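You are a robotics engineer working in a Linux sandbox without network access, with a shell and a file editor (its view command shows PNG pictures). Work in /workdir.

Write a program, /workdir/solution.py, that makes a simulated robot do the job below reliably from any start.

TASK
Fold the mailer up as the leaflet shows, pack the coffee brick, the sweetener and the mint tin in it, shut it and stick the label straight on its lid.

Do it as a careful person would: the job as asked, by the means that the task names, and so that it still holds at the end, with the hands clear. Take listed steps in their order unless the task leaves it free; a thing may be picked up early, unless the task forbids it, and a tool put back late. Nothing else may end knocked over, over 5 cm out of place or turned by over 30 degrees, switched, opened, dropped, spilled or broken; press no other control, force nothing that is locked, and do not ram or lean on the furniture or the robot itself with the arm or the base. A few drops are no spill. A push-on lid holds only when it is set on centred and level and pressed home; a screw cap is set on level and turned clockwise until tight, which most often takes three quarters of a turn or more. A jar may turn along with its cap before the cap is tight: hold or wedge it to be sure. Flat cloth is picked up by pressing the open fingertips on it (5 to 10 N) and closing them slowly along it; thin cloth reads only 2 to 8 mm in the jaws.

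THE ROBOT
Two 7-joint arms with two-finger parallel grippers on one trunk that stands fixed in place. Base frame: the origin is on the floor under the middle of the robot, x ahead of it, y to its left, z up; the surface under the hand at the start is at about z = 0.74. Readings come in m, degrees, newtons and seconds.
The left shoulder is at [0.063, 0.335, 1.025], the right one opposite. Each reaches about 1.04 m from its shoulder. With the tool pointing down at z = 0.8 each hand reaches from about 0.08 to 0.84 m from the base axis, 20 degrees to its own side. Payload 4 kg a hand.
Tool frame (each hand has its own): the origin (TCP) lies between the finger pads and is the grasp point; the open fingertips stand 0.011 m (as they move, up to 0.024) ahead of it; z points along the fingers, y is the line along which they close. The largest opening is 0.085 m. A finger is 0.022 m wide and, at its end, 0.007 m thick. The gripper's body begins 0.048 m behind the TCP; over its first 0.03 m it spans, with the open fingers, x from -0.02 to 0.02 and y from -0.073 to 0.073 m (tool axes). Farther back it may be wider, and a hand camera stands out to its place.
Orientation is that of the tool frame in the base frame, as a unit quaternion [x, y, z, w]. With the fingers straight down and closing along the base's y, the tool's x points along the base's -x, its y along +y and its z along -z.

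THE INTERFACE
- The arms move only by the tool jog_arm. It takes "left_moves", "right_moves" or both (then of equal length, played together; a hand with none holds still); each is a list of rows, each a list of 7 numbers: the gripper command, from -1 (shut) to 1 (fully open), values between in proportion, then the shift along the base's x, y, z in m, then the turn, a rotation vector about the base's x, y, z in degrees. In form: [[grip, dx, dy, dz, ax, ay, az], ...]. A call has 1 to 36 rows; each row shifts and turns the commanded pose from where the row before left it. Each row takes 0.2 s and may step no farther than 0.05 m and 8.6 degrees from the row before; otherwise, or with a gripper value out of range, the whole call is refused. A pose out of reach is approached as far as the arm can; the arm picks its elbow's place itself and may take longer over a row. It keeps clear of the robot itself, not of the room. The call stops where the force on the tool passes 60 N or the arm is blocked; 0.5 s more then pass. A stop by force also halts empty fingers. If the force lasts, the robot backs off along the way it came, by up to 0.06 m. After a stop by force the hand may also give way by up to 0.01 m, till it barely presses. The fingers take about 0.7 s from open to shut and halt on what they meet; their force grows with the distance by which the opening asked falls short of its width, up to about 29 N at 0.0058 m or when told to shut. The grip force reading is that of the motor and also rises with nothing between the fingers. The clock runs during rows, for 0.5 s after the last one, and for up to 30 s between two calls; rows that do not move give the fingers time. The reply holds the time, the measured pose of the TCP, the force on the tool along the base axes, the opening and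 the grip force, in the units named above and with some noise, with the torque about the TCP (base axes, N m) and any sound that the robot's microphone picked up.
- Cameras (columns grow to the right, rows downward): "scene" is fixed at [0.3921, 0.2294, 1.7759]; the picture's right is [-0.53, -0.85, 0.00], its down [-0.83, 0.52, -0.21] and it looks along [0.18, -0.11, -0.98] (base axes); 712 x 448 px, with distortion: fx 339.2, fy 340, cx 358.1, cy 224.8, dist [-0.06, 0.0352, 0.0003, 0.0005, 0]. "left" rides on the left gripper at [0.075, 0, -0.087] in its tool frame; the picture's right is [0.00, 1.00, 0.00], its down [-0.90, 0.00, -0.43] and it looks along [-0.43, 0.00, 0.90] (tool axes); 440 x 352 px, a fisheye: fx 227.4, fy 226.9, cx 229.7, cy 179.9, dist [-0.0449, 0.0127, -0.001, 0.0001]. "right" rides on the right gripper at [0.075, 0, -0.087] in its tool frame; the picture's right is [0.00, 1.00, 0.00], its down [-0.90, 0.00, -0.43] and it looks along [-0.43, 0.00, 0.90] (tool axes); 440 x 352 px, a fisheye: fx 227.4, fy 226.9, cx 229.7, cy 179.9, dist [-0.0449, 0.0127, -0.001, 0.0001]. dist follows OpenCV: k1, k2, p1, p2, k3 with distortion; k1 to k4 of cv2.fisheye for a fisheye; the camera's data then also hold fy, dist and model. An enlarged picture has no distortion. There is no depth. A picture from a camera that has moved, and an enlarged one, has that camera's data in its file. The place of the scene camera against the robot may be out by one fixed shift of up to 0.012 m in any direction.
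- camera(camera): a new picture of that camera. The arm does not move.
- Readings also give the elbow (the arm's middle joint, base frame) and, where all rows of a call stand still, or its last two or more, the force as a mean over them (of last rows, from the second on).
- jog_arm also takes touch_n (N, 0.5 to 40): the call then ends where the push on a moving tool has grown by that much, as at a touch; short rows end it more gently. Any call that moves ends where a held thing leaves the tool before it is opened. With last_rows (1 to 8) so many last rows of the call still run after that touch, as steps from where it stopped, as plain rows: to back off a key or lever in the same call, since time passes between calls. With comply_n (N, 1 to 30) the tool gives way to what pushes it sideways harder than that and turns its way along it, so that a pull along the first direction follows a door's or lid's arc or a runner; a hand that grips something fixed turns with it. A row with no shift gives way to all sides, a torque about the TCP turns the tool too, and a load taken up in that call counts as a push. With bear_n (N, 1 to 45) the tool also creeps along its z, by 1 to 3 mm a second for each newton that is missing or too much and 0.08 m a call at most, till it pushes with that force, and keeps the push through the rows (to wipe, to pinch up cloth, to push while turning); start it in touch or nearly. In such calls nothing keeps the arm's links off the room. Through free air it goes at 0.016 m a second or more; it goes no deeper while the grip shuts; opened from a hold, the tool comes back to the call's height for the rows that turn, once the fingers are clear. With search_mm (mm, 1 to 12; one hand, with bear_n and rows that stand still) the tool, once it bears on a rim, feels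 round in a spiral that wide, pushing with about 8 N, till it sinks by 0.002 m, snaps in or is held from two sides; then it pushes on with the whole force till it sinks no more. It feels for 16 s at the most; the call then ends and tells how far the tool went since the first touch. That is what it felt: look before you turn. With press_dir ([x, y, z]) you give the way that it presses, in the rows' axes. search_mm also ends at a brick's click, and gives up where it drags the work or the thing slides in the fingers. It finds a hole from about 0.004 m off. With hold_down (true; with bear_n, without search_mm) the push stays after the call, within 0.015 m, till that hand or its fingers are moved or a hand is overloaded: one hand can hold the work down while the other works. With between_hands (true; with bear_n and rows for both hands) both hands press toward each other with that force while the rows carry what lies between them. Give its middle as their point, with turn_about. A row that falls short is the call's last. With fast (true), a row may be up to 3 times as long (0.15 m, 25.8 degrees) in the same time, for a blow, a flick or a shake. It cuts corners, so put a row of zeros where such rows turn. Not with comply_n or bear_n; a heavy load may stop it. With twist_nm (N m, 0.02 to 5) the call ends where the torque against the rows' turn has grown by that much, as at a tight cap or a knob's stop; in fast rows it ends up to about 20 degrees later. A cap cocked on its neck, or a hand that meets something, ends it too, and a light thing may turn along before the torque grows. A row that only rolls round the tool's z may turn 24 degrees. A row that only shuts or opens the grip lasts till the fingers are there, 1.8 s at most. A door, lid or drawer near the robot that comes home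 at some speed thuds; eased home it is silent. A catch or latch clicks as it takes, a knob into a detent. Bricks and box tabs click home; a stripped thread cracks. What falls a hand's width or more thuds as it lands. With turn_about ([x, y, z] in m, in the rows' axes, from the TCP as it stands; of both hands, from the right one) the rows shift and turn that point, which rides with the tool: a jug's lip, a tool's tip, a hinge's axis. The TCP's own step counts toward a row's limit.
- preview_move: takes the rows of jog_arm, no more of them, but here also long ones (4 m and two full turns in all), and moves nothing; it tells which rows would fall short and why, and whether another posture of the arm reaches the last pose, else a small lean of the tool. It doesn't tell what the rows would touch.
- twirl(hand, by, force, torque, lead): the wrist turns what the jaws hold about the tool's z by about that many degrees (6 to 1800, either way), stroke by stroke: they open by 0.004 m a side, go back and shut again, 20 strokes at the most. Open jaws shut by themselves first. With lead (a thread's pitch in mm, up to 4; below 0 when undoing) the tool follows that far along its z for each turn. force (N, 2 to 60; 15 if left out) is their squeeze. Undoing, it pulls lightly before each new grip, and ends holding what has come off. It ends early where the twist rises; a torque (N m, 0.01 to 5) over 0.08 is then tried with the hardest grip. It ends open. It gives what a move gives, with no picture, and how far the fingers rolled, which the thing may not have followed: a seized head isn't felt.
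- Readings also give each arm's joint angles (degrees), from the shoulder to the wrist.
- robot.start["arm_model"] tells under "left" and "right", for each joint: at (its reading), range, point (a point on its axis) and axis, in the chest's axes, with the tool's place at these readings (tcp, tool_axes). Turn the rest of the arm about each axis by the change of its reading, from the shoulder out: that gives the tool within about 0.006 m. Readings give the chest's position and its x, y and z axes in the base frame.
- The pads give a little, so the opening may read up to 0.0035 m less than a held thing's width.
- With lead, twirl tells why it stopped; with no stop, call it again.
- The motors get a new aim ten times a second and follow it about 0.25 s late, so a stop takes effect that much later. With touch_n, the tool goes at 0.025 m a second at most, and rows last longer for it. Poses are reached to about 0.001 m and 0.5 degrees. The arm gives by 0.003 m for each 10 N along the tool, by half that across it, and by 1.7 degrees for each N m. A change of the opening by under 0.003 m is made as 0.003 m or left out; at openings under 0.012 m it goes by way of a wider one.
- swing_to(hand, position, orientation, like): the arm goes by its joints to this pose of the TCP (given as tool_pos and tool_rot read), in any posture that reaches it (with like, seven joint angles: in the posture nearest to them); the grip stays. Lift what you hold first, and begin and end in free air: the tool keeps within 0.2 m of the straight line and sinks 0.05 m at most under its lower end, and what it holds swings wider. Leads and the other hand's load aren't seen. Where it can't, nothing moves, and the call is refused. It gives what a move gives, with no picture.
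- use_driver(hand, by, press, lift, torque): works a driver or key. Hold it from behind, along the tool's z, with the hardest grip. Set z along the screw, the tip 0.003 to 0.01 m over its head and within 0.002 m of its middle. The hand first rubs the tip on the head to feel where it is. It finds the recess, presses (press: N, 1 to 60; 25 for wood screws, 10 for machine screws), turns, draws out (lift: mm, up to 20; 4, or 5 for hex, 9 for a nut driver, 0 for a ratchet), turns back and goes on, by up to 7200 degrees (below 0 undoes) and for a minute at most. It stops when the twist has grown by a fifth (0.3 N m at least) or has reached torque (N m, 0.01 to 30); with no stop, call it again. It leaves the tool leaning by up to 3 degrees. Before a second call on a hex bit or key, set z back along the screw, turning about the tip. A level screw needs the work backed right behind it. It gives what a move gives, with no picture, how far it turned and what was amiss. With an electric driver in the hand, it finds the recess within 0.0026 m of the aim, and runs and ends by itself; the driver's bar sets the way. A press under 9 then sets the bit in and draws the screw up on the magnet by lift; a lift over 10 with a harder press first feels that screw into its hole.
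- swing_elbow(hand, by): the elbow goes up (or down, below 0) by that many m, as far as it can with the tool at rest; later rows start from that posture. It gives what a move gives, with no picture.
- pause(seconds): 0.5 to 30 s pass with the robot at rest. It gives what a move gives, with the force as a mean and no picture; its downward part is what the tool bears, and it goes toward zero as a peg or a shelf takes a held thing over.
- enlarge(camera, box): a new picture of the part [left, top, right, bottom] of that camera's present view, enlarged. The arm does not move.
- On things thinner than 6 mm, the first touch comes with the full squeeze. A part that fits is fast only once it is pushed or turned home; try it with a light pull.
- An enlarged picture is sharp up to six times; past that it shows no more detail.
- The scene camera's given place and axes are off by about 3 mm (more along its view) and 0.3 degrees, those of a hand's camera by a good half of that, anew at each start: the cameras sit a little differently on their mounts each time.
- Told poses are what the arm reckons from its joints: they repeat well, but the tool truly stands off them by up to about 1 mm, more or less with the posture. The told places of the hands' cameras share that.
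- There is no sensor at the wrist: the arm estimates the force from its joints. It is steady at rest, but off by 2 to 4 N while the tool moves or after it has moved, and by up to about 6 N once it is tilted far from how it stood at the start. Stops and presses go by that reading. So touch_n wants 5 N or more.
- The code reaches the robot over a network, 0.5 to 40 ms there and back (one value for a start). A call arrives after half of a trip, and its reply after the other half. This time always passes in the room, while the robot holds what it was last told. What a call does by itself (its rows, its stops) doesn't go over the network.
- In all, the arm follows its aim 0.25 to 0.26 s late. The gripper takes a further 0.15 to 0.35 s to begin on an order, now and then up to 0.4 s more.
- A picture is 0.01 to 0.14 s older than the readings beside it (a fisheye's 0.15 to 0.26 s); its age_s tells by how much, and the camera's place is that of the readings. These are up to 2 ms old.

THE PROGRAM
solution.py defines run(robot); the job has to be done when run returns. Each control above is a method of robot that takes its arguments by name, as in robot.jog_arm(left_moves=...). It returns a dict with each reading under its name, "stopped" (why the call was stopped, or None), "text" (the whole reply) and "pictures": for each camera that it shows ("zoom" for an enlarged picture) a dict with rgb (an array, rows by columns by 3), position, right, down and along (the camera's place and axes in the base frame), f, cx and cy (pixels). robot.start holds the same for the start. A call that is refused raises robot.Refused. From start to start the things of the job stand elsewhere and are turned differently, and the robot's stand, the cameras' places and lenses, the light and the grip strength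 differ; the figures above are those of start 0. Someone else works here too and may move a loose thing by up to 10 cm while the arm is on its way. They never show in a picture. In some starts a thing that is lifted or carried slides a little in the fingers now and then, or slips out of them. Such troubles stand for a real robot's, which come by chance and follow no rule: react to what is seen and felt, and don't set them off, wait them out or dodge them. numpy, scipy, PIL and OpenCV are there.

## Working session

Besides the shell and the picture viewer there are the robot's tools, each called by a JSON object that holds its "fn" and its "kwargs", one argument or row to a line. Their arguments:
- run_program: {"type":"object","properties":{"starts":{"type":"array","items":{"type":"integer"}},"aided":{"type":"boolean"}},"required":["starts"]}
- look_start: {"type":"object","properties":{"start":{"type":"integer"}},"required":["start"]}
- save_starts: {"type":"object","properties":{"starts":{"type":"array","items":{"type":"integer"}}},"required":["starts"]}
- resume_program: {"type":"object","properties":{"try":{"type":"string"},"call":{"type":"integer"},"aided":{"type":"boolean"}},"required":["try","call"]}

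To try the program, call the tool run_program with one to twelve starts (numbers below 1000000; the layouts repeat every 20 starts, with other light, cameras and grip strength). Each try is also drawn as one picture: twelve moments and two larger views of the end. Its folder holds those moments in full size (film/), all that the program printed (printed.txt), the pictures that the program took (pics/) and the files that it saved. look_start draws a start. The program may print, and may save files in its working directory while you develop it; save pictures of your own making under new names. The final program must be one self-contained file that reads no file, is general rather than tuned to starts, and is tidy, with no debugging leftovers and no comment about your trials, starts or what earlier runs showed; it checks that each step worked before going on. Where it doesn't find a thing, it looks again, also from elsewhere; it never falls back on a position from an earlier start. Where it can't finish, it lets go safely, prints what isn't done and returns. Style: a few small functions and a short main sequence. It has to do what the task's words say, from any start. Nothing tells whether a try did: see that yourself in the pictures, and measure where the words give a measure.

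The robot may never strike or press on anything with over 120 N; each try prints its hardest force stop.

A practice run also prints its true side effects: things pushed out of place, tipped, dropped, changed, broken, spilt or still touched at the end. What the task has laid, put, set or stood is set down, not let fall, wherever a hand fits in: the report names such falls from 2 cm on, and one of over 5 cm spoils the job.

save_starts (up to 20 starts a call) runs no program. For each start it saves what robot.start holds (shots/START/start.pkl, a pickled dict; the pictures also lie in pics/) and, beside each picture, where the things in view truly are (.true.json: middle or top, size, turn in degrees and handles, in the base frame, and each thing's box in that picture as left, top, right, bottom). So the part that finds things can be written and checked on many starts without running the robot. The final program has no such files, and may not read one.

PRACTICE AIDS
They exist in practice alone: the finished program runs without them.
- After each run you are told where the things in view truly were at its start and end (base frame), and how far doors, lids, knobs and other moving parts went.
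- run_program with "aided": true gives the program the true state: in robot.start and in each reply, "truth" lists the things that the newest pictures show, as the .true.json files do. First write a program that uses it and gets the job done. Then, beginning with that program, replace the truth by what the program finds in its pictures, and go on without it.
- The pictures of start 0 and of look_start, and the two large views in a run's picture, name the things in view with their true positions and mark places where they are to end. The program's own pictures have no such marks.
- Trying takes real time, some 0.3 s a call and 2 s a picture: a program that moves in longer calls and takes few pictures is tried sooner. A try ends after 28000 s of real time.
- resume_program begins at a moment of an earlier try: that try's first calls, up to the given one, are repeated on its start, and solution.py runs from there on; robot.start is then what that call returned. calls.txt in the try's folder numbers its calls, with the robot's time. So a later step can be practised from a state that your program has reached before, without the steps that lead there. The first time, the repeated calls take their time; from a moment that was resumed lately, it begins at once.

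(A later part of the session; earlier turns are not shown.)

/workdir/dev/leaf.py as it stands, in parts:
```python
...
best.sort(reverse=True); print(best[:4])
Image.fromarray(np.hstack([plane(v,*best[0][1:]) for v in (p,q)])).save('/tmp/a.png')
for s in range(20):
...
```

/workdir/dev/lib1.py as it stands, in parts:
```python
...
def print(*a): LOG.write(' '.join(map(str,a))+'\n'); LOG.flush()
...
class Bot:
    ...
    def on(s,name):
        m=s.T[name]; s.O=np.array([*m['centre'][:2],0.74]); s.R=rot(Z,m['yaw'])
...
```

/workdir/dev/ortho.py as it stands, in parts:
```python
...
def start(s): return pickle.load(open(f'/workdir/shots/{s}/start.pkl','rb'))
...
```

```bash
cd /workdir; cat runs/017_start2/log.txt | cut -c1-170 | head -50; echo; cat runs/038_start2/log.txt | cut -c1-190; echo;  cat runs/043_start2/log.txt | cut -c1-190; ls runs/043_start2 runs/043_start2/pics; grep -rh "held thing" runs/043_start2/*.txt | head -3
```

```text
   swing left [39.8, 32.4, 31.3, 106.8, -65.9, 56.9, -71.0]
hold t=19 | l [ 0.4 46.2  9.1] e[ 0.4  1.2 11.1] F[-3.4 -2.  20.1] o0.0
     [ 1.  -0.2  1. ] -80.0 0 
hold t=20 | l [ 0.4 46.1  9.1] e[ 2.6  3.6 17.6] F[-2.4 -0.4 28.7] o0.0
     [ 1.  -0.2  1. ] -80.0 0 
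hold t=21 | l [ 0.4 46.1  9.1] e[ 4.1  5.1 19.6] F[-1.1  0.8 30.8] o0.0
     [ 1.  -0.2  1. ] -80.0 0 
bear t=26 | l [ 0.  47.6  8.9] e[ 3.8  6.5 19.5] F[-0.2  2.5 29.6] o0.0 | r [  26.4 -143.4   -0.6] e[0. 0. 0.] F[  1.3 -14.3   5.4] o0.0
     [1.3 1.8 1. ] -79.0 0 
up t=27 | l [-0.1 48.9  9.1] e[ 3.7  7.8 19.6] F[-0.1  4.  29.5] o0.0 | r [  27.7 -141.1    7.4] e[0. 0. 0.] F[  1.3 -11.7  -0.6] o0.0
     [1.7 3.8 1. ] -79.0 0 fw=7
up t=28 | l [-0.  49.2  9.1] e[ 3.7  8.1 19.6] F[-0.1  4.3 29.3] o0.0 | r [  27.9 -139.1   17. ] e[0. 0. 0.] F[  2.8 -11.3  -0.5] o0.0
     [1.7 3.8 2. ] -79.0 0 fw=15
up t=29 | l [ 0.  49.3  9.1] e[ 3.7  8.2 19.6] F[-0.   4.5 29.2] o0.0 | r [  27.8 -135.5   27. ] e[0. 0. 0.] F[  3.3 -12.   -1.4] o0.0
     [1.7 3.8 1. ] -79.0 0 fw=24
up t=30 | l [-0.1 49.3  9.1] e[ 3.6  8.3 19.6] F[-0.   4.4 29.3] o0.0 | r [  27.6 -130.1   37.5] e[0. 0. 0.] F[ 4.2 -8.5  1.1] o0.0
     [1.7 3.8 1. ] -79.0 0 fw=34
up t=31 | l [-0.1 49.3  9.1] e[ 3.6  8.3 19.6] F[-0.1  4.3 29.4] o0.0 | r [  26.5 -123.1   47.6] e[0. 0. 0.] F[ 3.4 -6.  -0.1] o0.0
     [1.7 3.8 1. ] -79.0 0 fw=44
off t=32 | l [-0.1 49.3  9.1] e[ 3.6  8.3 19.6] F[ 0.2  4.4 29.5] o0.0 | r [  23.5 -156.6   61.3] e[-1.5  3.4  1.3] F[-0.5 -0.5  0.5] o0.0
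     [1.7 3.8 1. ] -79.0 0 fw=16

start t=91 [0. 0.] -90.0 0 fw=91 lfe=-26 rfe=-26 [ 0.7 -0.4 -0.6]
wait t=122 [0. 0.] -90.0 0 fw=91 lfe=-26 rfe=-26 [-0.5  0.  -0.5]
wait t=153 [0. 0.] -90.0 0 fw=91 lfe=-26 rfe=-26 [-0.4  0.1 -0.6]
out 72 0 t=158 [0. 0.] -90.0 0 fw=70 rfe=-26 [-0.5  1.8  1.2]
  rest t=161 [0. 0.] -90.0 0 fw=73 lfe=-26 rfe=-26 [0.  0.8 0.6]
  rest10 t=172 [0. 0.] -90.0 0 fw=73 lfe=-26 rfe=-26 [0.1 0.8 0.6]
out 72 20 t=196 [0. 0.] -90.0 0 fw=70 rfe=-26 [-0.8  0.1  0.6]
  rest t=200 [0. 0.] -90.0 0 fw=73 lfe=-26 rfe=-26 [-0.9  0.   0. ]
  rest10 t=211 [0. 0.] -90.0 0 fw=73 lfe=-26 rfe=-26 [-0.8 -0.1 -0.1]
out 50 10 t=225 [-0. -1.] -90.0 0 fw=48 rfe=-23 [-0.2  2.4  2. ]
  rest t=229 [-0. -1.] -90.0 0 fw=70 lfe=-25 rfe=-22 [ 0.7  1.4 -0.1]
  rest10 t=240 [-0. -1.] -90.0 0 fw=70 lfe=-25 rfe=-22 [1.3 0.8 0. ]
in 105 t=244 [-0. -1.] -90.0 0 fw=106 lfe=-25 rfe=-22 [ 0.7 -1.6  0.1]
  rest t=248 [-0. -1.] -90.0 0 fw=88 lfe=-25 rfe=-22 [-0.  -0.8  0.2]
  rest20 t=268 [-0. -2.] -90.0 0 fw=88 lfe=-25 rfe=-22 [-0.  -0.8  0. ]
in 130 t=282 [-0. -2.] -90.0 0 fw=131 lfe=-25 rfe=-22 [-0.2 -2.1  2.1]
  rest t=286 [-0. -2.] -90.0 0 fw=88 lfe=-25 rfe=-22 [-0.4 -1.1  0.5]
  rest20 t=307 [-0. -2.] -90.0 0 fw=88 lfe=-25 rfe=-22 [ 0.2 -1.1  0.1]
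in 140 t=341 [-0. -2.] -90.0 0 fw=141 lfe=-25 rfe=-22 [ 1.  -3.9  2. ]
in 140 t=372 [-0. -2.] -90.0 0 fw=141 lfe=-25 rfe=-22 [ 0.9 -3.7  2.3]
in 140 t=403 [-0. -2.] -90.0 0 fw=141 lfe=-25 rfe=-22 [ 1.1 -3.4  2.3]
  rest t=407 [-0. -2.] -90.0 0 fw=88 lfe=-25 rfe=-22 [ 0.6 -0.4 -0.4]
  rest20 t=428 [-0. -2.] -90.0 0 fw=88 lfe=-25 rfe=-23 [ 0.6 -0.5 -0.5]
in 155 t=462 [-0. -1.] -90.0 0 fw=154 lfe=-56 rfe=-56 [ 1.7 -6.3  5.6]
in 155 t=492 [-0. -1.] -90.0 0 fw=154 lfe=-56 rfe=-56 [ 1.7 -5.8  5.3]
in 155 t=524 [-0. -1.] -90.0 0 fw=154 lfe=-56 rfe=-56 [ 1.7 -5.4  5.5]
  rest t=527 [-0. -1.] -90.0 0 fw=92 lfe=-31 rfe=-31 [ 0.3 -1.4 -0.5]
  rest20 t=548 [-0. -1.] -90.0 0 fw=92 lfe=-31 rfe=-31 [ 0.4 -1.4 -0.7]

   swing right [43.3, 23.5, 1.8, 103.2, -1.0, 53.4, -133.0]
wall #6 t=376 | r 45,-70,35 e 0,0,0 F 0,1,-0 o2.8 || [-0.9 -4. ] -92.0 0 bw=91 fw=90 lfe=-26 rbe=90 rfe=90 riw=87 row=90 rwt=93
carried #11 t=382 | r 45,-70,120 e 0,0,-0 F 0,-1,-0 o60.0 || [-1. -2.] -90.0 0 bw=91 fw=90 lfe=-26 rbe=90 rfe=90 riw=87 row=90 rwt=93 tf=24
   swing left [-3.4, 29.6, -19.1, 107.9, -21.5, 50.7, -91.4]
ear90 #19 t=396 | l -115,-19,14 e -0,-0,0 F -0,1,0 o0.0 || [0. 0.] -90.0 0 bw=91 fw=90 lfe=86 rbe=90 rfe=90 riw=87 row=90 rwt=93
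ear #21 t=400 | l -57,-40,15 e -0,1,1 F -2,6,2 o0.0 || [0. 0.] -90.0 0 bw=91 fw=86 lfe=168 rbe=90 rfe=90 riw=87 row=90 rwt=93
rest #23 t=404 | l -190,-11,111 e 0,-1,1 F 2,2,1 o0.0 || [0. 0.] -90.0 0 bw=91 fw=88 rbe=90 rfe=90 riw=87 row=90 rwt=93
ear90 #25 t=409 | l -115,18,14 e -0,-1,0 F -1,1,0 o0.0 || [0. 0.] -90.0 0 fw=88 lbe=86 lfe=93 rbe=90 rfe=90 riw=87 row=90 rwt=92
ear #27 t=413 | l -56,40,14 e 1,-1,0 F -2,-2,0 o0.0 || [0. 0.] -90.0 0 bw=86 fw=88 lbe=158 lfe=122 rbe=90 rfe=90 riw=88 row=90 rwt=92
rest #29 t=417 | l -190,10,110 e -0,-0,0 F 1,2,-0 o0.0 || [0. 0.] -90.0 0 bw=88 fw=88 rbe=90 rfe=90 riw=88 row=90 rwt=92
fw #31 t=421 | l -75,-77,51 e -0,-5,1 F -1,-6,4 o0.0 || [0. 2.] -91.0 0 bw=88 fw=91 lbe=88 lfe=93 rbe=90 rfe=90 riw=88 row=90 rwt=92
bw #33 t=430 | l -64,59,180 e 1,1,-0 F 1,3,0 o0.0 || [0. 2.] -91.0 0 bw=91 fw=91 lid=10 rbe=90 rfe=90 riw=88 row=90 rwt=91 tf=28
squared #35 t=434 | l -239,0,200 e 1,0,-0 F 1,1,1 o0.0 || [0. 2.] -91.0 0 bw=91 fw=91 lbe=88 lfe=93 rbe=90 rfe=90 riw=88 row=90 rwt=91
pried #40 t=444 | l -241,-8,45 e 0,0,0 F -6,1,2 o0.0 || [1. 1.] -91.0 0 bw=91 fw=91 liw=25 lwt=16 rbe=90 rfe=90 riw=88 row=90 rwt=91
creased #42 t=449 | l -131,-20,40 e 4,-0,-0 F -0,1,1 o0.0 || [1. 1.] -90.0 0 fw=91 lbe=88 lfe=93 liw=138 low=3 lwt=10 rbe=90 rfe=90 riw=88 row=90
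pried #48 t=459 | l -173,-17,47 e 0,0,0 F -7,2,3 o0.0 || [1. 1.] -90.0 0 bw=91 fw=91 liw=78 low=38 lwt=4 rbe=90 rfe=90 riw=88 row=90 rwt=91
up #51 t=462 | l -114,-19,51 e 2,-1,1 F -7,-1,3 o0.0 || [1. 1.] -90.0 0 fw=91 lbe=91 lfe=93 liw=75 low=90 lwt=3 rbe=90 rfe=90 riw=88 row=90
rest #54 t=465 | l -230,-18,120 e -0,0,0 F 1,-0,-0 o0.0 || [1. 1.] -90.0 0 bw=91 fw=91 liw=75 lwt=3 rbe=90 rfe=90 riw=88 row=90 rwt=91
roll #56 t=473 | l -91,1,29 e 2,1,6 F -1,-1,9 o25.6 || [1. 1.] -90.0 0 fw=91 lbe=90 lfe=90 liw=136 low=90 lwt=22 rbe=90 rfe=90 riw=88 row=90
c11 #58 t=476 | l -98,1,23 e 2,1,3 F 1,0,1 o12.4 || [1. 1.] -90.0 0 fw=91 lbe=90 lfe=90 liw=124 low=90 lwt=52 rbe=90 rfe=90 riw=88 row=90
   STOP stopped in row 6 (left hand): the held thing left the tool; the commanded pose is now the 
shut #61 t=481 | l -99,0,12 e 1,0,7 F 0,-4,14 o9.6 || [ 2. -0.] -90.0 0 fw=91 lbe=90 lfe=90 liw=121 low=90 lwt=59 rbe=90 rfe=90 riw=88 row=90
bear #62 t=487 | l -98,1,10 e 0,0,0 F -7,-11,42 o9.6 || [ 2. -0.] -91.0 0 fw=91 lbe=90 lfe=90 liw=104 low=90 lwt=76 rbe=90 rfe=90 riw=88 row=90
   TEXT heard: click, click
bear #63 t=493 | l -98,2,8 e 0,0,0 F -6,-11,41 o9.6 || [3. 1.] -91.0 0 fw=91 lbe=90 lfe=90 liw=93 low=90 lwt=87 rbe=90 rfe=90 riw=88 row=90
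open #64 t=494 | l -98,2,9 e 0,0,0 F 4,3,9 o30.4 || [2. 1.] -90.0 0 fw=91 lbe=90 lfe=90 liw=93 low=90 lwt=88 rbe=90 rfe=90 riw=88 row=90
done #67 t=497 | l -254,-54,192 e -4,-4,-8 F -1,2,-2 o30.4 || [1. 1.] -90.0 0 bw=91 fw=91 liw=93 low=90 rbe=90 rfe=90 riw=88 row=90 rwt=91
end #70 t=503 | l -254,-53,192 e -4,-3,-8 F -1,2,-2 o30.4 | r 250,-40,200 e -0,0,-0 F -0,1,1 o0.0 || [ 6. 10.] -85.0 0 lfe=90 liw=93 low=90 lwt=87 rfe=90 riw=88 row=90 rwt=91
runs/043_start2:
calls.txt
carried.png
cr.png
done-1.png
ear-1-1.png
ear-11.png
end.png
film
film.png
leaf.png
log.txt
pics
printed.txt
rest-1.png
solution.py
sq.png
up-1.png

runs/043_start2/pics:
222_zoom.json
222_zoom.png
233_scene.json
233_scene.png
234_zoom.json
234_zoom.png
245_zoom.json
245_zoom.png
252_zoom.json
252_zoom.png
260_zoom.json
260_zoom.png
268_zoom.json
268_zoom.png
277_zoom.json
277_zoom.png
280_zoom.json
280_zoom.png
294_zoom.json
294_zoom.png
298_zoom.json
298_zoom.png
299_zoom.json
299_zoom.png
   STOP stopped in row 6 (left hand): the held thing left the tool; the commanded pose is now the 
```

```bash
cd /workdir; cat runs/053_start2/log.txt | cut -c1-170; head -32 runs/045_start2/log.txt | cut -c1-170; python3 - <<'E'
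import pickle
d=pickle.load(open('/workdir/shots/0/start.pkl','rb')); print(d['text'][:1500]); print(d.keys()); print(d['arm_model']['right']['range'])
E
```

```text
hold #6 t=592 | l -102,-15,64 e -3,4,16 F -7,-0,33 o64.0 || [0. 0.] -90.0 0 llw=1 lid=-1 rlw=-0 tf=22
flap #8 t=600 | r -1,53,161 e -1,-1,1 F 0,-1,4 o61.2 || [0. 1.] -90.0 0 llw=-1 lid=6 rlw=-0 tf=133
rest #10 t=604 | r 230,-1,270 e 0,-1,-0 F 0,-1,1 o60.4 || [1. 1.] -90.0 0 llw=-1 lid=1 rlw=-0 tf=67
   swing right [-43.1, 41.9, -35.1, 98.6, -32.7, 63.5, 122.4]
wing184 #14 t=626 | r 45,65,131 e 1,-1,1 F 2,-2,0 o0.0 || [ 2. -0.] -91.0 0 llw=-1 lid=-8 rlw=172 tf=67
rest #15 t=630 | r 200,-20,190 e -0,-0,0 F -1,1,1 o0.0 || [ 2. -0.] -90.0 0 llw=-1 lid=-1 rlw=89 tf=67
   STOP stopped in row 5 (left hand): the held thing left the tool; the commanded pose is now the 
   swing right [-25.9, 26.8, -26.5, 108.5, -26.0, 51.4, -70.9]
hold #25 t=654 | r 103,-16,64 e 4,4,16 F 9,-2,35 o64.8 || [0. 0.] -90.0 0 llw=-1 lid=-1 rlw=89 tf=67
   swing left [-43.1, 41.8, -35.2, 98.6, -32.7, 63.5, 122.3]
wing184 #29 t=672 | l -45,65,130 e -0,-1,-0 F -1,-1,-0 o0.0 || [-1. -1.] -90.0 0 llw=172 lid=-9 rlw=89 tf=66
rest #30 t=676 | l -200,-20,190 e 0,-0,0 F 1,2,1 o0.0 || [-2. -1.] -90.0 0 llw=89 lid=-1 rlw=89 tf=66
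   STOP stopped in row 4 (right hand): the held thing left the tool; the commanded pose is now the
   swing left [-26.0, 26.9, -26.4, 108.6, -26.3, 51.5, -70.7]
hold #40 t=699 | l -102,-16,64 e -3,5,15 F -7,-0,33 o65.2 || [0. 0.] -90.0 0 llw=89 lid=-1 rlw=89 tf=66
lid #42 t=704 | r -0,22,180 e -0,0,0 F 0,1,-0 o84.0 || [0. 0.] -90.0 0 llw=89 lid=4 rlw=89 tf=66
lid #43 t=705 | r -1,0,178 e -1,0,0 F -0,2,0 o84.0 || [0. 0.] -90.0 0 llw=89 lid=11 rlw=89 tf=66
lid #44 t=706 | r -1,-16,178 e -1,1,1 F -0,2,2 o84.4 || [0. 0.] -90.0 0 llw=89 lid=18 rlw=89 tf=66
lid #45 t=707 | r -0,-32,170 e -0,0,1 F -1,2,2 o84.4 || [0. 0.] -90.0 0 llw=89 lid=28 rlw=89 tf=66
clamp #46 t=708 | r -0,-30,141 e -0,0,1 F -0,1,4 o84.4 || [0. 0.] -90.0 0 llw=89 lid=38 rlw=89 tf=66
clamp #47 t=710 | r -0,-30,126 e -0,0,1 F 0,-0,3 o82.4 || [0. 0.] -90.0 0 llw=89 lid=42 rlw=89 tf=72
clamp #48 t=711 | r -1,-25,104 e -1,-0,1 F -0,-1,2 o82.4 || [0. 0.] -90.0 0 llw=89 lid=49 rlw=89 tf=90
clamp #49 t=712 | r -0,-18,89 e -0,-1,2 F -0,-2,5 o83.6 || [ 1. -0.] -90.0 0 llw=89 lid=54 rlw=89 tf=103
clamp #50 t=713 | r -0,-15,82 e -0,-1,3 F 1,-2,5 o84.0 || [ 1. -0.] -90.0 0 llw=89 lid=58 rlw=89 tf=108
clamp #51 t=714 | r -0,-15,76 e -0,-0,2 F 1,-2,5 o84.0 || [ 1. -0.] -90.0 0 llw=89 lid=62 rlw=89 tf=109
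clamp #52 t=715 | r -0,-15,76 e -0,1,4 F 2,-1,6 o85.2 || [ 1. -0.] -90.0 0 llw=89 lid=62 rlw=89 tf=109
home #53 t=716 | r 0,-26,79 e 0,3,3 F 0,2,4 o85.2 || [ 1. -0.] -90.0 0 llw=89 lid=66 rlw=89 tf=104
home #54 t=716 | r -0,-29,75 e -0,2,2 F 1,0,4 o85.2 || [ 1. -0.] -90.0 0 llw=89 lid=74 rlw=89 tf=102
home #55 t=717 | r -0,-31,72 e -0,1,2 F 0,2,5 o85.2 || [ 1. -0.] -90.0 0 llw=89 lid=81 rlw=89 tf=98
home #56 t=718 | r -0,-31,69 e -0,2,3 F -0,2,7 o85.6 || [ 1. -0.] -90.0 0 llw=89 lid=86 rlw=89 tf=94
home #57 t=718 | r -0,-31,64 e -0,2,2 F 0,1,5 o85.6 || [ 1. -0.] -90.0 0 llw=89 lid=91 rlw=89 tf=89
home #58 t=719 | r -0,-29,62 e -0,4,4 F 2,2,8 o86.4 || [ 1. -0.] -90.0 0 llw=89 lid=91 rlw=89 tf=89
off #59 t=720 | r -0,-35,110 e -0,-0,-0 F -0,-0,0 o85.2 || [ 1. -0.] -90.0 0 llw=89 lid=91 rlw=89 tf=89
t #61 t=722 || [ 1. -0.] -90.0 0 llw=89 lid=91 rlw=89 tf=89
t #63 t=724 || [ 1. -0.] -90.0 0 llw=89 lid=91 rlw=89 tf=89
t #65 t=729 || [1. 1.] -90.0 0 llw=89 lid=91 rlw=89 tf=89
t #67 t=744 || [2. 1.] -90.0 0 llw=89 lid=91 rlw=89 tf=89
   STOP stopped in row 4 (left hand): the held thing left the tool; the commanded pose is now the 
t #73 t=752 || [ 2. -0.] -90.0 0 llw=89 lid=91 rlw=89
t #75 t=783 || [ 2. -0.] -90.0 0 llw=89 lid=91 rlw=89
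wall #3 t=508 | r 44,-70,35 e -1,0,-0 F 1,-0,2 o2.8 || [-0.3 -4. ] -85.0 0 fw=90 lid=-1
carried #7 t=513 | r 44,-70,120 e -1,-0,-0 F 0,1,1 o60.4 || [-0. -2.] -90.0 0 fw=90 lid=-1 rlw=-0 tf=23
   swing left [-12.5, 9.7, -20.7, 125.8, 15.3, 24.0, -20.0]
grip coffee brick #13 t=530 | l -284,-114,7 e 0,-0,0 F -0,2,0 o48.0 || [0. 0.] -90.0 0 llw=-1 rlw=-0
lifted #14 t=532 | l -284,-114,120 e 0,-0,-1 F 0,2,1 o48.0 || [0. 0.] -90.0 0 llw=-1 rlw=-0
down #16 t=538 | l -33,0,10 e -0,0,0 F -1,0,1 o48.0 || [0. 0.] -90.0 0 fw=90 lid=-1
put #18 t=540 | l -33,1,8 e -0,1,-1 F -0,0,1 o53.2 || [0. 0.] -90.0 0 fw=90 lid=-1
grip sweetener #22 t=548 | l -269,-19,7 e -0,0,0 F 0,-1,-1 o45.2 || [0. 0.] -90.0 0 llw=-1 rlw=-0
lifted #23 t=550 | l -269,-19,120 e -0,0,-0 F -0,0,-1 o45.2 || [0. 0.] -90.0 0 llw=-1 rlw=-0
down #25 t=556 | l 28,0,10 e -0,0,0 F -1,-2,1 o45.2 || [0. 0.] -90.0 0 fw=90 lid=-1
put #28 t=559 | l -2,0,8 e -0,0,-1 F -1,0,-0 o51.2 || [0. 0.] -90.0 0 fw=90
grip mint tin #32 t=570 | l -189,83,7 e -0,1,0 F 0,1,-1 o50.8 || [-1.  1.] -90.0 0 fw=90 llw=1 lid=1 rlw=-0
lifted #33 t=571 | l -190,83,120 e -1,1,-0 F -0,1,-2 o50.8 || [-1.  1.] -90.0 0 llw=1 lid=1 rlw=-0 tf=23
down #35 t=578 | l 54,-4,10 e -1,-0,0 F 1,-1,1 o50.8 || [-1.  1.] -90.0 0 fw=90 lid=-1 rlw=-0
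put #37 t=580 | l 54,-4,9 e -1,0,-0 F 1,-0,-1 o56.4 || [-1.  0.] -90.0 0 fw=90 lid=-1 rlw=-0
packed #40 t=584 | l -251,-50,201 e -1,-0,1 F 0,-0,-0 o56.4 | r 249,-61,200 e -1,-1,-0 F 0,0,1 o60.4 || [-1. -1.] -90.0 0 llw=1 rlw=-0
   swing right [-42.9, 41.6, -35.1, 98.6, -32.6, 63.4, 121.9]
wing90 #49 t=612 | r 99,18,138 e 1,-0,0 F 3,2,1 o0.0 || [ 1. -0.] -90.0 2 llw=1 rlw=88
wing145 #50 t=614 | r 56,34,138 e 0,-1,1 F 2,0,0 o0.0 || [ 1. -0.] -90.0 1 llw=1 lid=-2 rlw=144 tf=22
wing165 #51 t=615 | r 47,49,138 e 0,-1,0 F 2,-2,1 o0.0 || [ 1. -0.] -90.0 1 llw=1 lid=-4 rlw=160 tf=22
rest #54 t=619 | r 200,-20,191 e -0,-0,1 F 0,2,1 o0.0 || [ 1. -0.] -90.0 0 fw=90 llw=1 lid=-0 rlw=84 tf=22
   swing left [-43.0, 41.7, -35.2, 98.7, -32.8, 63.5, 122.4]
wing90 #64 t=642 | l -99,19,139 e -1,0,1 F -2,4,0 o0.0 || [-0. -1.] -89.0 2 llw=86 rlw=84
wing145 #65 t=643 | l -56,35,138 e -0,-1,0 F -3,2,0 o0.0 || [-0. -1.] -90.0 1 llw=145 lid=-2 rlw=84 tf=22
wing165 #66 t=644 | l -48,49,138 e -0,-1,-0 F -2,0,-1 o0.0 || [-0. -1.] -90.0 1 llw=160 lid=-4 rlw=84 tf=22
rest #69 t=648 | l -200,-20,190 e -0,-0,0 F 0,1,2 o0.0 || [-0. -1.] -90.0 0 fw=90 llw=83 lid=-1 rlw=84
lid #78 t=670 | r 0,27,176 e 0,7,16 F 4,0,23 o85.6 || [0. 1.] -90.0 0 fw=90 llw=83 lid=1 rlw=84 tf=41
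lid #79 t=671 | r 0,9,174 e 0,9,24 F 6,-2,33 o85.6 || [0. 1.] -90.0 0 fw=90 llw=83 lid=9 rlw=84 tf=34
lid #80 t=672 | r -0,-16,164 e -0,4,29 F 10,-14,46 o85.6 || [0. 1.] -90.0 0 fw=90 llw=84 lid=30 rlw=84 tf=17
   STOP stopped in row 3 (right hand): the force on the tool passed its limit at 65 N (the reading
HALT #81 t=673 | l -104,-16,77 e 2,7,17 F -2,2,4 o0.0 | r -1,-18,168 e 0,0,0 F 0,-2,8 o85.2 || [-1.  1.] -90.0 0 fw=90 llw=83 lid=22 rlw=84 tf=18
clock: 0.0
left_tool_pos: [0.5022, 0.3761, 0.9935]
left_tool_rot: [0.0, 1.0, 0.0, 0.001]
left_contact_force: [0.0, 0.0, 0.0]
left_wrist_torque: [0.0, 0.0, 0.0]
left_opening: 0.0852
left_finger_force: 0.1
left_joint angles: [27.8, 26.1, 50.6, 91.6, -20.9, 72.2, -153.6]
left_elbow: [0.231, 0.2489, 1.401]
right_tool_pos: [0.5146, -0.1763, 1.0184]
right_tool_rot: [0.001, 1.0, 0.001, 0.001]
right_contact_force: [0.0, 0.0, 0.0]
right_wrist_torque: [0.0, 0.0, 0.0]
right_opening: 0.0852
right_finger_force: 0.1
right_joint angles: [-8.5, 31.5, -45.8, 78.9, 22.5, 78.8, 142.5]
right_elbow: [0.2729, -0.3689, 1.3862]
chest position: [0.0, -0.0, 1.025]
chest axes: [[1.0, 0.0004, 0.0], [-0.0004, 1.0, 0.0], [0.0, 0.0, 1.0]]
dict_keys(['stopped', 'text', 'clock', 'left_tool_pos', 'left_tool_rot', 'left_contact_force', 'left_wrist_torque', 'left_opening', 'left_finger_force', 'left_joint angles', 'left_elbow', 'right_tool_pos', 'right_tool_rot', 'right_contact_force', 'right_wrist_torque', 'right_opening', 'right_finger_force', 'right_joint angles', 'right_elbow', 'chest position', 'chest axes', 'pictures', 'arm_model'])
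[[-175.0, 175.0], [-126.0, 126.0], [-175.0, 175.0], [2.0, 145.0], [-175.0, 175.0], [-117.0, 117.0], [-175.0, 175.0]]
```

```bash
mkdir -p /workdir/src && cd /workdir && cat > src/a_base.py <<'E'
"""Fold a mailer, pack three goods in it, shut it and stick a label on its lid.

Lengths are in mm and heights are over the table. The mailer's frame has its origin in the middle
of the floor, x to the right and y toward the lid. A hand's moves are written for the right hand
and mirrored for the left one, so a positive x is always that hand's own side.
"""
import itertools
import re
import time

import cv2
import numpy as np
from scipy import ndimage
from scipy.spatial.transform import Rotation

TABLE = np.array([0.0, 0.0, 740.0])
X, Y, Z = np.eye(3)
SQUARE = -90.0  # yaw of a mailer whose front wall faces the robot
TRIES = 3


class Unfinished(Exception):
    """The job cannot go on."""


class Blocked(Exception):
    """A move was stopped by something in its way."""


# ---------------------------------------------------------------- geometry

def sin(angle):
    return np.sin(np.radians(angle))


def cos(angle):
    return np.cos(np.radians(angle))


def wrap(angle):
    return (angle + 180) % 360 - 180


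def bearing(vector):
    return np.degrees(np.arctan2(vector[1], vector[0]))


def unit(vector):
    return np.asarray(vector, float) / np.linalg.norm(vector)


def turn(rotation_vector):
    return Rotation.from_rotvec(rotation_vector, degrees=True).as_matrix()


def tool(along, camera):
    """Tool axes with the fingers pointing along one way and the camera on the given side."""
    z = unit(along)
    x = unit(camera - z * np.dot(camera, z))
    return np.column_stack([x, np.cross(z, x), z])


def grid(xs, ys, z=0.0):
    return np.stack(np.meshgrid(xs, ys, [z], indexing="ij"), -1)[:, :, 0].astype(float)


class Frame:
    """A place and a turn on the table."""

    def __init__(self, x, y, yaw, scale=1.0):
        self.x, self.y, self.yaw, self.scale = x, y, yaw, scale
        self.origin = np.array([x, y, 0.0])
        self.axes = turn(Z * yaw)

    def to_base(self, points):
        return self.origin + self.scale * np.asarray(points, float) @ self.axes.T

    def from_base(self, points):
        return (np.asarray(points, float) - self.origin) @ self.axes / self.scale


E
cat > src/b_vision.py <<'E'
# ---------------------------------------------------------------- vision

def outline(*chains, low=0.0, high=2.4, sides=(1,)):
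    """Samples (x, y, low z, high z, outward x, outward y) of edges that run anticlockwise."""
    samples = []
    for chain, side in itertools.product(chains, sides):
        for start, end in zip(np.array(chain[:-1], float), np.array(chain[1:], float)):
            along, count = unit(end - start), max(1, int(np.linalg.norm(end - start) / 6))
            for x, y in np.linspace(start, end, count + 2)[1:-1]:
                samples.append((side * x, y, low, high, side * along[1], -along[0]))
    return np.array(samples)


BOTH = (1, -1)
PANEL = ([(180, -64), (246, -61)], [(249, -47), (249, -23)], [(246, -21), (246, 21)],
         [(249, 23), (249, 47)], [(246, 61), (180, 64)])
PANELS = outline(*PANEL, sides=BOTH)
FLAT_FRONT = outline([(12, -135), (100, -135), (137, -131.5), (162, -118), (162, -72)], sides=BOTH)
FLAT_LID = outline([(162, 72), (162, 118), (137, 131.5)],
                   [(118, 147), (135, 165), (152, 193), (152, 238), (92.5, 258.5)], sides=BOTH)
FLAT_FLAP = outline([(87.5, 270), (87.5, 303)], [(62, 328.5), (0, 328.5)], sides=BOTH)
BLANK = np.vstack([PANELS, FLAT_FRONT, FLAT_LID, FLAT_FLAP])
FRONT_WALL = outline([(12, -67.7), (98, -67.7)], high=69.7, sides=BOTH)
BACK_WALL = outline([(92, 67.7), (0, 67.7)], high=71.3, sides=BOTH)
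SIDE_WALL = [(104.4, -66), (104.4, 66)]
LABEL_TOP = 75.0
LABEL_EDGES = [(-47.5, -47.5), (47.5, -47.5), (47.5, 47.5), (-47.5, 47.5), (-47.5, -47.5)]
LABEL = outline(LABEL_EDGES, low=LABEL_TOP, high=LABEL_TOP)
FEEDER = grid((-60, 0, 60), (-24, 35, 95)).reshape(-1, 3)  # in the label's frame
PLAN_STEP = 4.0
PLAN = grid(np.arange(100, 1100, PLAN_STEP), np.arange(-640, 640, PLAN_STEP))
TABLE_WARMTH, CARD_WARMTH = 0.18, 0.40
GOODS = {  # length, width and a test on warmth and greenness
    "coffee brick": (82, 48, lambda warm, green: (green < -0.25) & (warm > 0.8)),
    "sweetener": (76, 46, lambda warm, green: (green > 0.27) & (warm > 0.9)),
    "mint tin": (51, 51, lambda warm, green: (green > 0.25) & (warm < 0.4)),
}


class Picture:
    """A camera's picture as layers: light, and warmth and greenness against the blue table."""

    def __init__(self, data):
        self.data = data
        self.position = 1000 * np.array(data["position"]) - TABLE
        self.axes = np.array([data["right"], data["down"], data["along"]], float)
        smooth = cv2.GaussianBlur(np.asarray(data["rgb"], np.float32), (0, 0), 0.8)
        red, green, blue = np.moveaxis(np.log(smooth + 8), -1, 0)
        warm, green = red - blue, green - (red + blue) / 2
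        table = warm < np.percentile(warm[::4, ::4], 15)
        self.layers = {"light": red, "warm": warm - np.median(warm[table]),
                       "green": green - np.median(green[table])}

    def correct(self, seen, true):
        """Move the camera so that what it saw at one frame lies at the other."""
        self.position = true.to_base(seen.from_base(self.position))
        self.axes = self.axes @ seen.axes @ true.axes.T
        return self

    def pixels(self, points):
        x, y, z = np.moveaxis((points - self.position) @ self.axes.T, -1, 0)
        z = np.where(z > 1, z, np.nan)
        u, v, k = x / z, y / z, self.data.get("dist")
        r2 = u * u + v * v + 1e-12
        if self.data.get("model") == "fisheye":
            t = np.arctan(np.sqrt(r2))
            stretch = t * np.polyval([k[3], k[2], k[1], k[0], 1], t * t) / np.sqrt(r2)
            u, v = u * stretch, v * stretch
        elif k is not None:
            stretch = np.polyval([k[4], k[1], k[0], 1], r2)
            u, v = (u * stretch + 2 * k[2] * u * v + k[3] * (r2 + 2 * u * u),
                    v * stretch + 2 * k[3] * u * v + k[2] * (r2 + 2 * v * v))
        return (self.data["f"] * u + self.data["cx"],
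                self.data.get("fy", self.data["f"]) * v + self.data["cy"])

    def sample(self, layer, points):
        """The layer's values where the points show; NaN outside the picture."""
        u, v = np.nan_to_num(self.pixels(points), nan=-9)
        return ndimage.map_coordinates(self.layers[layer], [v, u], order=1, cval=np.nan)


def silhouette(picture, frame, edges):
    """The edges as points and normals in the frame: a wall's foot from outside, else its top."""
    normals = np.column_stack([edges[:, 4:], np.zeros(len(edges))])
    points = edges[:, :3].copy()
    inside = np.sum((frame.from_base(picture.position) - points) * normals, 1) < 0
    points[inside, 2] = edges[inside, 3]
    return points, normals


def edge_offsets(picture, layer, points, normals, reach):
    """How far out along each normal the thing's edge shows; NaN where it does not."""
    steps = np.arange(-reach - 4, reach + 4.1, 0.5)
    profile = picture.sample(layer, points[:, None] + steps[:, None] * normals[:, None])
    slope = np.nan_to_num(ndimage.gaussian_filter1d(profile, 2.0, order=1, mode="nearest"))
    best, rows = 8 + slope[:, 8:-8].argmin(1), np.arange(len(points))
    inner, outer = profile[rows, best - 8], profile[rows, best + 8]
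    if layer == "warm":
        found = (inner > CARD_WARMTH) & (outer < TABLE_WARMTH)
    else:
        found = inner - outer > 0.15
    return np.where(found & (np.abs(steps[best]) < reach), steps[best], np.nan)


def fit_edges(pictures, layer, edges, frame, free_scale=False):
    """The nearby frame that fits the pictures, and how many samples pin its weaker direction."""
    prior = np.diag([0.05, 0.05, 2e2, 2e3 if free_scale else 1e12])
    for reach in (14, 7, 4):
        rows, offsets = [], []
        for picture in pictures:
            p, n = silhouette(picture, frame, edges)
            offsets.append(edge_offsets(picture, layer, frame.to_base(p), n @ frame.axes.T, reach))
            rows.append(np.column_stack([n[:, :2], np.cross(p, n)[:, 2], np.sum(p * n, 1)]))
        rows, offsets = np.vstack(rows), np.concatenate(offsets)
        rows, offsets = rows[np.isfinite(offsets)], offsets[np.isfinite(offsets)]
        step = np.zeros(4)
        for width in np.geomspace(reach, 1.5, 6):
            weighted = rows.T / (1 + ((offsets - rows @ step) / width) ** 2) ** 2
            step = np.linalg.solve(weighted @ rows + prior, weighted @ offsets)
        x, y, _ = frame.to_base([step[0], step[1], 0])
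        frame = Frame(x, y, frame.yaw + np.degrees(step[2]), frame.scale + step[3])
    normals = rows[np.abs(offsets - rows @ step) < 2, :2]
    return frame, np.linalg.eigvalsh(normals.T @ normals)[0]


def search(picture, plan, points, weights, centres, yaws):
    """The frame at which weighted points score most on a plan view made from the picture."""
    plan, eye, best = np.nan_to_num(plan), picture.position, (-np.inf, None)
    centres = centres.reshape(-1, 1, 3)
    stretch = (eye[2] / (eye[2] - points[:, 2]))[:, None]
    for yaw in yaws:
        ground = eye[:2] + (centres + points @ turn(Z * yaw).T - eye)[..., :2] * stretch
        cells = np.rint((ground - PLAN[0, 0, :2]) / PLAN_STEP).astype(int)
        scores = plan.take(cells[..., 0] * plan.shape[1] + cells[..., 1], mode="clip") @ weights
        if scores.max() > best[0]:
            best = (scores.max(), Frame(*centres[scores.argmax(), 0, :2], yaw))
    return best[1]


def search_card(picture, edges, guess, spread, swing):
    """A rough frame of the mailer within so many mm and degrees of a guess."""
    points, normals = silhouette(picture, guess, edges[::1 + len(edges) // 100])
    plan = np.clip((picture.sample("warm", PLAN) - 0.29) / 0.13, -1, 1)
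    weights = np.repeat([1.0, -1.0], len(points))
    for step, margin in ((12, 12), (3, 5)):
        span = np.arange(-spread, spread + 1, step)
        yaws = guess.yaw + np.arange(-swing, swing + 0.1, step / 3)
        probes = np.vstack([points - margin * normals, points + margin * normals])
        guess = search(picture, plan, probes, weights, grid(guess.x + span, guess.y + span), yaws)
        spread, swing = 15, 5
    return guess


def search_label(picture, centres):
    """A rough frame of the label: a white square with the dark feeder showing behind it."""
    points, normals = silhouette(picture, Frame(0, 0, 0), LABEL[::2])
    deck = grid(np.arange(-48, 49, 12), (60, 72, 84), LABEL_TOP).reshape(-1, 3)
    probes = np.vstack([points - 7 * normals, points + 7 * normals, deck])
    weights = np.concatenate([np.full(len(points), 1 + len(deck) / len(points)),
                              -np.ones(len(points) + len(deck))])
    plan = ndimage.grey_closing(np.nan_to_num(picture.sample("light", PLAN), nan=4.5), size=3)
    rough = search(picture, plan, probes, weights, centres, np.arange(-180, 180, 8))
    span = np.arange(-12, 13, 2)
    return search(picture, plan, probes, weights, grid(rough.x + span, rough.y + span),
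                  rough.yaw + np.arange(-10, 11, 2))


def find_good(pictures, name, area):
    """The frame of a good, x along its length, on a grid of points; None if it does not show."""
    length, width, test = GOODS[name]
    step, best = area[1, 0, 0] - area[0, 0, 0], (40, None)
    for picture in pictures:
        mask = test(picture.sample("warm", area), picture.sample("green", area)).astype(np.uint8)
        mask = cv2.morphologyEx(mask, cv2.MORPH_OPEN, np.ones((2, 2)))
        mask = cv2.morphologyEx(mask, cv2.MORPH_CLOSE, np.ones((int(24 / step) | 1,) * 2))
        for contour in cv2.findContours(mask.T.copy(), cv2.RETR_EXTERNAL, cv2.CHAIN_APPROX_SIMPLE)[0]:
            centre, size, angle = cv2.minAreaRect(contour)
            misfit = abs(max(size) * step - length) + abs(min(size) * step - width)
            if misfit < best[0]:
                x, y = area[0, 0, :2] + step * (np.array(centre) - 0.5)
                best = (misfit, Frame(x, y, angle + 90 * (size[1] > size[0])))
    return best[1]


def table_depth(picture):
    """Where the free table begins and ends in front of the robot."""
    table = picture.sample("warm", PLAN) < TABLE_WARMTH
    table = ndimage.binary_opening(table, np.ones((3, 3)))
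    xs, ys = PLAN[:, 0, 0], PLAN[0, :, 1]
    near = xs[np.argmax(table[:, (ys > -400) & (ys < 300)].mean(1) > 0.12)]
    ends = xs[::-1][table[::-1, (ys > -150) & (ys < 100)].argmax(0)]
    return near, np.percentile(ends, 30)


E
cat > dev/v1.py <<'E'
import sys,time,pickle,json,glob
exec(open('/workdir/src/a_base.py').read()+open('/workdir/src/b_vision.py').read())
def truth(s):
    T={}
    for f in glob.glob(f'/workdir/shots/{s}/pics/*.true.json'):
        j=json.load(open(f))
        for t in (j if isinstance(j,list) else j['things']): T[t['name']]=t
    return T
def err(f,t,m=360): 
    if f is None: return '   none    '
    return '%4.0f %4.0f %4.0f'%(f.x-t['centre'][0]*1000,f.y-t['centre'][1]*1000,(f.yaw-t['yaw']+m/2)%m-m/2)
if __name__=='__main__':
  for s in range(20):
    st=pickle.load(open(f'/workdir/shots/{s}/start.pkl','rb')); T=truth(s); t0=time.time()
    P={k:Picture(v) for k,v in st['pictures'].items()}; sc=P['scene']
    near,far=table_depth(sc)
    g=search_card(sc,BLANK,Frame(near+200,0,0),220,180); t1=time.time()
    f,q=fit_edges([sc],'warm',BLANK,g,True); h,q2=fit_edges([P['left'],P['right']],'warm',BLANK,f.__class__(f.x,f.y,f.yaw)); t2=time.time()
    L=search_label(sc,grid(np.arange(near,far,8),np.arange(-540,-100,8))); t3=time.time()
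    area=grid(np.arange(near,far+20,2),np.arange(-100,520,2),12)
    print('%2d'%s,near,round(far),'|',err(g,T['mailer']),'|',err(f,T['mailer']),'%3.0f %.3f'%(q,f.scale),'|',err(h,T['mailer']),'%3.0f'%q2,'| L',err(L,T['label']) if 'label' in T else '','|',*[err(find_good(P.values(),n,area),T[n],180)+' ;' if n in T else '-' for n in GOODS],'t %.1f %.1f %.1f %.1f'%(t1-t0,t2-t1,t3-t2,time.time()-t3))
E
python3 dev/v1.py
```

```text
 0 376.0 908 |   -3   -5    0 |   -3   -5   -0  86 0.998 |   -1   -1   -0 103 | L   -3   -2   91 |    none     ;    none     ;   -5   -4   68 ; t 3.7 0.1 2.6 0.4
 1 336.0 880 |    6    3    0 |    7    2   -0  73 1.001 |    1   -2   -0 133 | L    8   -2  -86 |    none     ;    2   -9    2 ;    6    3   60 ; t 3.0 0.0 2.5 0.3
 2 324.0 856 |   -3    2    0 |   -2    2    0  51 1.000 |   -1   -0    0  24 | L -183  -15 -120 |    none     ;    none     ;   -1  -14  -56 ; t 3.1 0.1 2.7 0.3
 3 228.0 784 |    1    0    0 |    0   -2   -0  48 1.001 |   -2   -2   -0  72 | L -265  -99  121 |    none     ;    none     ;    1   -2  -49 ; t 3.2 0.1 2.8 0.4
 4 328.0 861 |    2    4    0 |    2    4   -0  95 1.005 |   -3   -1   -0 129 | L  133 -205  140 |    5   -1    1 ;    none     ;    3    6   67 ; t 3.1 0.1 2.7 0.3
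 5 224.0 784 |   -1   -6    0 |   -1   -7    0  63 0.996 |   -1   -2    0 111 | L   -1   -3   89 |    none     ;    none     ;   -1   -1   65 ; t 3.1 0.1 2.7 0.4
 6 380.0 928 |    4    9    0 |    3    7    0  80 1.005 |   -1   -1    0 122 | L    5    5  -88 |    none     ;    9    1   -2 ;    3    8  -84 ; t 3.0 0.1 2.7 0.4
 7 276.0 820 |    3    9   -1 |    1    8   -1  72 1.007 |   -3   -2   -1 111 | L    0    2  -93 |   -7    5    3 ;   -0    4    0 ;   -4   -2  -78 ; t 3.8 0.1 2.6 0.4
 8 228.0 260 |    1    2    0 |    1    2    0  35 1.002 |    0   -2    0  74 | L -207   59 -176 |    none     ;    none     ;    none     ; t 3.3 0.1 0.2 0.1
 9 276.0 753 |    1   11    0 |    1    9    0  65 1.003 |    2    0    0  77 | L    1    6  -90 |    8  -17    1 ;    none     ;    0   10   47 ; t 3.0 0.0 2.3 0.3
10 228.0 784 |    5    2    0 |    4    2   -1  75 1.002 |   -2   -0   -0 105 | L  -60 -143  -78 |    none     ;    5   -0   -0 ;    0   -2  -79 ; t 3.1 0.1 2.8 0.4
11 276.0 804 |    1   16    0 |   -1   15   -0  70 1.003 |   -1   -1   -0 143 | L  190  -50  -59 |  -11   -4  -11 ;   -3   -4    0 ;   -1    2   29 ; t 3.0 0.1 2.5 0.4
12 364.0 928 |  -12   -1   -1 |  -11   -3   -0  91 1.000 |   -2   -3   -0  90 | L  -12   -2  -89 |   -2   -7   -0 ;    none     ;  -12   -3   68 ; t 4.0 0.0 2.7 0.3
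13 228.0 752 |    6   12    0 |    4   10   -0  60 1.002 |   -2   -3   -0  92 | L    2    6  -93 |    none     ;   -3    8    4 ;    5   12   82 ; t 2.9 0.1 2.3 0.3
14 380.0 900 |   -1   -3    0 |   -0   -4    0  72 0.999 |   -2   -3    0  96 | L    2   -8  -92 |    2   -1    0 ;    none     ;    1   -4   62 ; t 2.8 0.0 2.2 0.3
15 272.0 800 |   -4    2    1 |   -5    2    0  71 0.999 |   -2   -0    0 152 | L   -8    3   88 |    none     ;   -4    4    0 ;   -2   -1   19 ; t 3.0 0.1 2.4 0.3
16 336.0 900 |   11    7    0 |   11    7    0  64 1.010 |    1   -1    0 105 | L    9    6  -86 |    none     ;    7    7    1 ;    none     ; t 2.8 0.0 2.5 0.4
17 372.0 920 |   -3    7    0 |   -3    7    0  57 1.002 |   -4   -1    0  94 | L   -6    6  -88 |    none     ;    none     ;   -2    7  -57 ; t 2.8 0.1 2.7 0.4
18 328.0 892 |    2   13    0 |    2   11    1  55 1.004 |    1   -2    0 104 | L    2    9    1 |    none     ;    none     ;    4   15  -81 ; t 3.1 0.1 2.8 0.4
19 224.0 780 |   -1    0    0 |   -2   -2    0  54 1.000 |    3   -3    0  84 | L   -3   -2  -91 |    none     ;    2   -5    0 ;   -2    0   65 ; t 3.0 0.1 2.7 0.4
```

```bash
cd /workdir && sed -i 's|return (self.data\["f"\] \* u + self.data\["cx"\],|return (self.data["f"] * u + self.data["cx"] - 0.5,|; s|\* v + self.data\["cy"\])|* v + self.data["cy"] - 0.5)|' src/b_vision.py && cat > dev/v2.py <<'E'
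exec(open('/workdir/dev/v1.py').read().split("if __name__")[0])
from PIL import Image
ims=[]
for s in range(20):
    st=pickle.load(open(f'/workdir/shots/{s}/start.pkl','rb')); T=truth(s)
    P={k:Picture(v) for k,v in st['pictures'].items()}
    o='%2d'%s
    for c in ('scene','left'):
      p=P[c]; o+=' || '
      for n in list(GOODS)+['mailer']:
        if n not in T: o+=' '*12+'|'; continue
        t=T[n]; F=Frame(t['centre'][0]*1000,t['centre'][1]*1000,t['yaw']); a,b=np.array(t['size'][:2])*350
        pts=F.to_base(grid(np.linspace(-a,a,15),np.linspace(-b,b,15),t['size'][2]*1000))
        w,g=p.sample('warm',pts).ravel(),p.sample('green',pts).ravel()
        if np.isnan(w).any(): o+=' '*12+'|'; continue
        k=np.argsort(-(g if 'tin' in n else w))[:112]
        o+=' %5.2f %5.2f|'%(np.median(w[k]),np.median(g[k]))
    print(o)
    if s in (8,12,1,13):
        p=P['scene']; f=lambda a,lo,hi:np.repeat((np.clip((a-lo)/(hi-lo),0,1)*255).astype(np.uint8)[...,None],3,2)
        ims.append(np.hstack([np.asarray(p.data['rgb']),f(p.layers['warm'],-0.2,1.0)]))
Image.fromarray(np.vstack(ims)).resize((1140,1434)).save('/tmp/a.png')
E
python3 dev/v2.py
```

```text
 0 ||   0.67 -0.18|  0.89  0.22|  0.25  0.28|  0.75  0.06| ||   0.59 -0.16|  0.60  0.14|  0.26  0.34|  0.64  0.09|
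 1 ||   0.74 -0.18|  1.05  0.23|  0.26  0.29|  0.66  0.06| ||   0.58 -0.15|  0.83  0.17|  0.21  0.31|  0.50  0.02|
 2 ||   0.64 -0.15|  0.76  0.17|  0.20  0.23|  0.56  0.06| ||   0.40 -0.09|  0.55  0.08|  0.14  0.18|  0.40  0.02|
 3 ||   0.62 -0.13|  0.77  0.15|  0.20  0.35|  0.70  0.07| ||   0.54 -0.16|  0.51  0.05|  0.10  0.33|  0.51  0.03|
 4 ||   0.80 -0.21|  0.99  0.24|  0.26  0.34|  0.77  0.05| ||   0.83 -0.24|  0.77  0.16|  0.25  0.34|  0.73  0.05|
 5 ||   0.80 -0.21|  0.65  0.11|  0.20  0.30|  0.73  0.05| ||   0.65 -0.19|            |  0.18  0.33|  0.62  0.05|
 6 ||   0.66 -0.15|  1.02  0.24|  0.24  0.35|  0.67  0.07| ||   0.73 -0.21|  0.81  0.20|  0.17  0.34|  0.52  0.05|
 7 ||   0.55 -0.12|  1.12  0.29|  0.23  0.19|  0.73  0.05| ||   0.73 -0.21|  0.61  0.10|            |  0.60  0.07|
 8 ||   0.63 -0.13|  0.80  0.29|  0.26  0.28|  0.42  0.13| ||             |  0.91  0.23|  0.19  0.31|  0.44  0.02|
 9 ||   0.53 -0.11|  0.98  0.24|  0.24  0.28|  0.63  0.07| ||   0.47 -0.09|  0.71  0.15|  0.21  0.30|  0.50  0.04|
10 ||   0.85 -0.23|  0.96  0.17|  0.26  0.30|  0.69  0.07| ||   0.77 -0.21|  0.90  0.19|  0.26  0.31|  0.56  0.04|
11 ||   0.89 -0.23|  0.26 -0.00|  0.28  0.28|  0.69  0.07| ||   0.87 -0.21|  0.98  0.23|  0.25  0.34|  0.59  0.08|
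12 ||   0.63 -0.14|  1.12  0.23|  0.24  0.26|  0.64  0.08| ||   0.83 -0.25|  0.84  0.21|  0.19  0.31|  0.62  0.07|
13 ||   0.60 -0.13|  0.88  0.18|  0.19  0.37|  0.80  0.05| ||   0.81 -0.23|  0.89  0.22|  0.22  0.26|  0.70  0.06|
14 ||   0.73 -0.18|  0.96  0.25|  0.23  0.34|  0.77  0.05| ||   0.65 -0.18|  0.57  0.10|  0.18  0.30|  0.60  0.07|
15 ||   0.90 -0.24|  1.02  0.21|  0.29  0.26|  0.71  0.07| ||   0.88 -0.23|  1.12  0.30|  0.25  0.33|  0.59  0.08|
16 ||   0.55 -0.11|  0.76  0.14|  0.22  0.22|  0.65  0.08| ||   0.57 -0.13|  1.00  0.26|  0.19  0.18|  0.51  0.04|
17 ||   0.53 -0.11|  0.96  0.24|  0.25  0.32|  0.65  0.07| ||   0.63 -0.18|  0.62  0.11|  0.18  0.30|  0.47  0.03|
18 ||   0.63 -0.16|  0.72  0.14|  0.23  0.35|  0.66  0.07| ||   0.54 -0.12|  0.69  0.13|  0.23  0.35|  0.51  0.04|
19 ||   0.77 -0.20|  0.93  0.16|  0.26  0.32|  0.66  0.08| ||   0.68 -0.17|  0.99  0.24|  0.25  0.35|  0.56  0.07|
```

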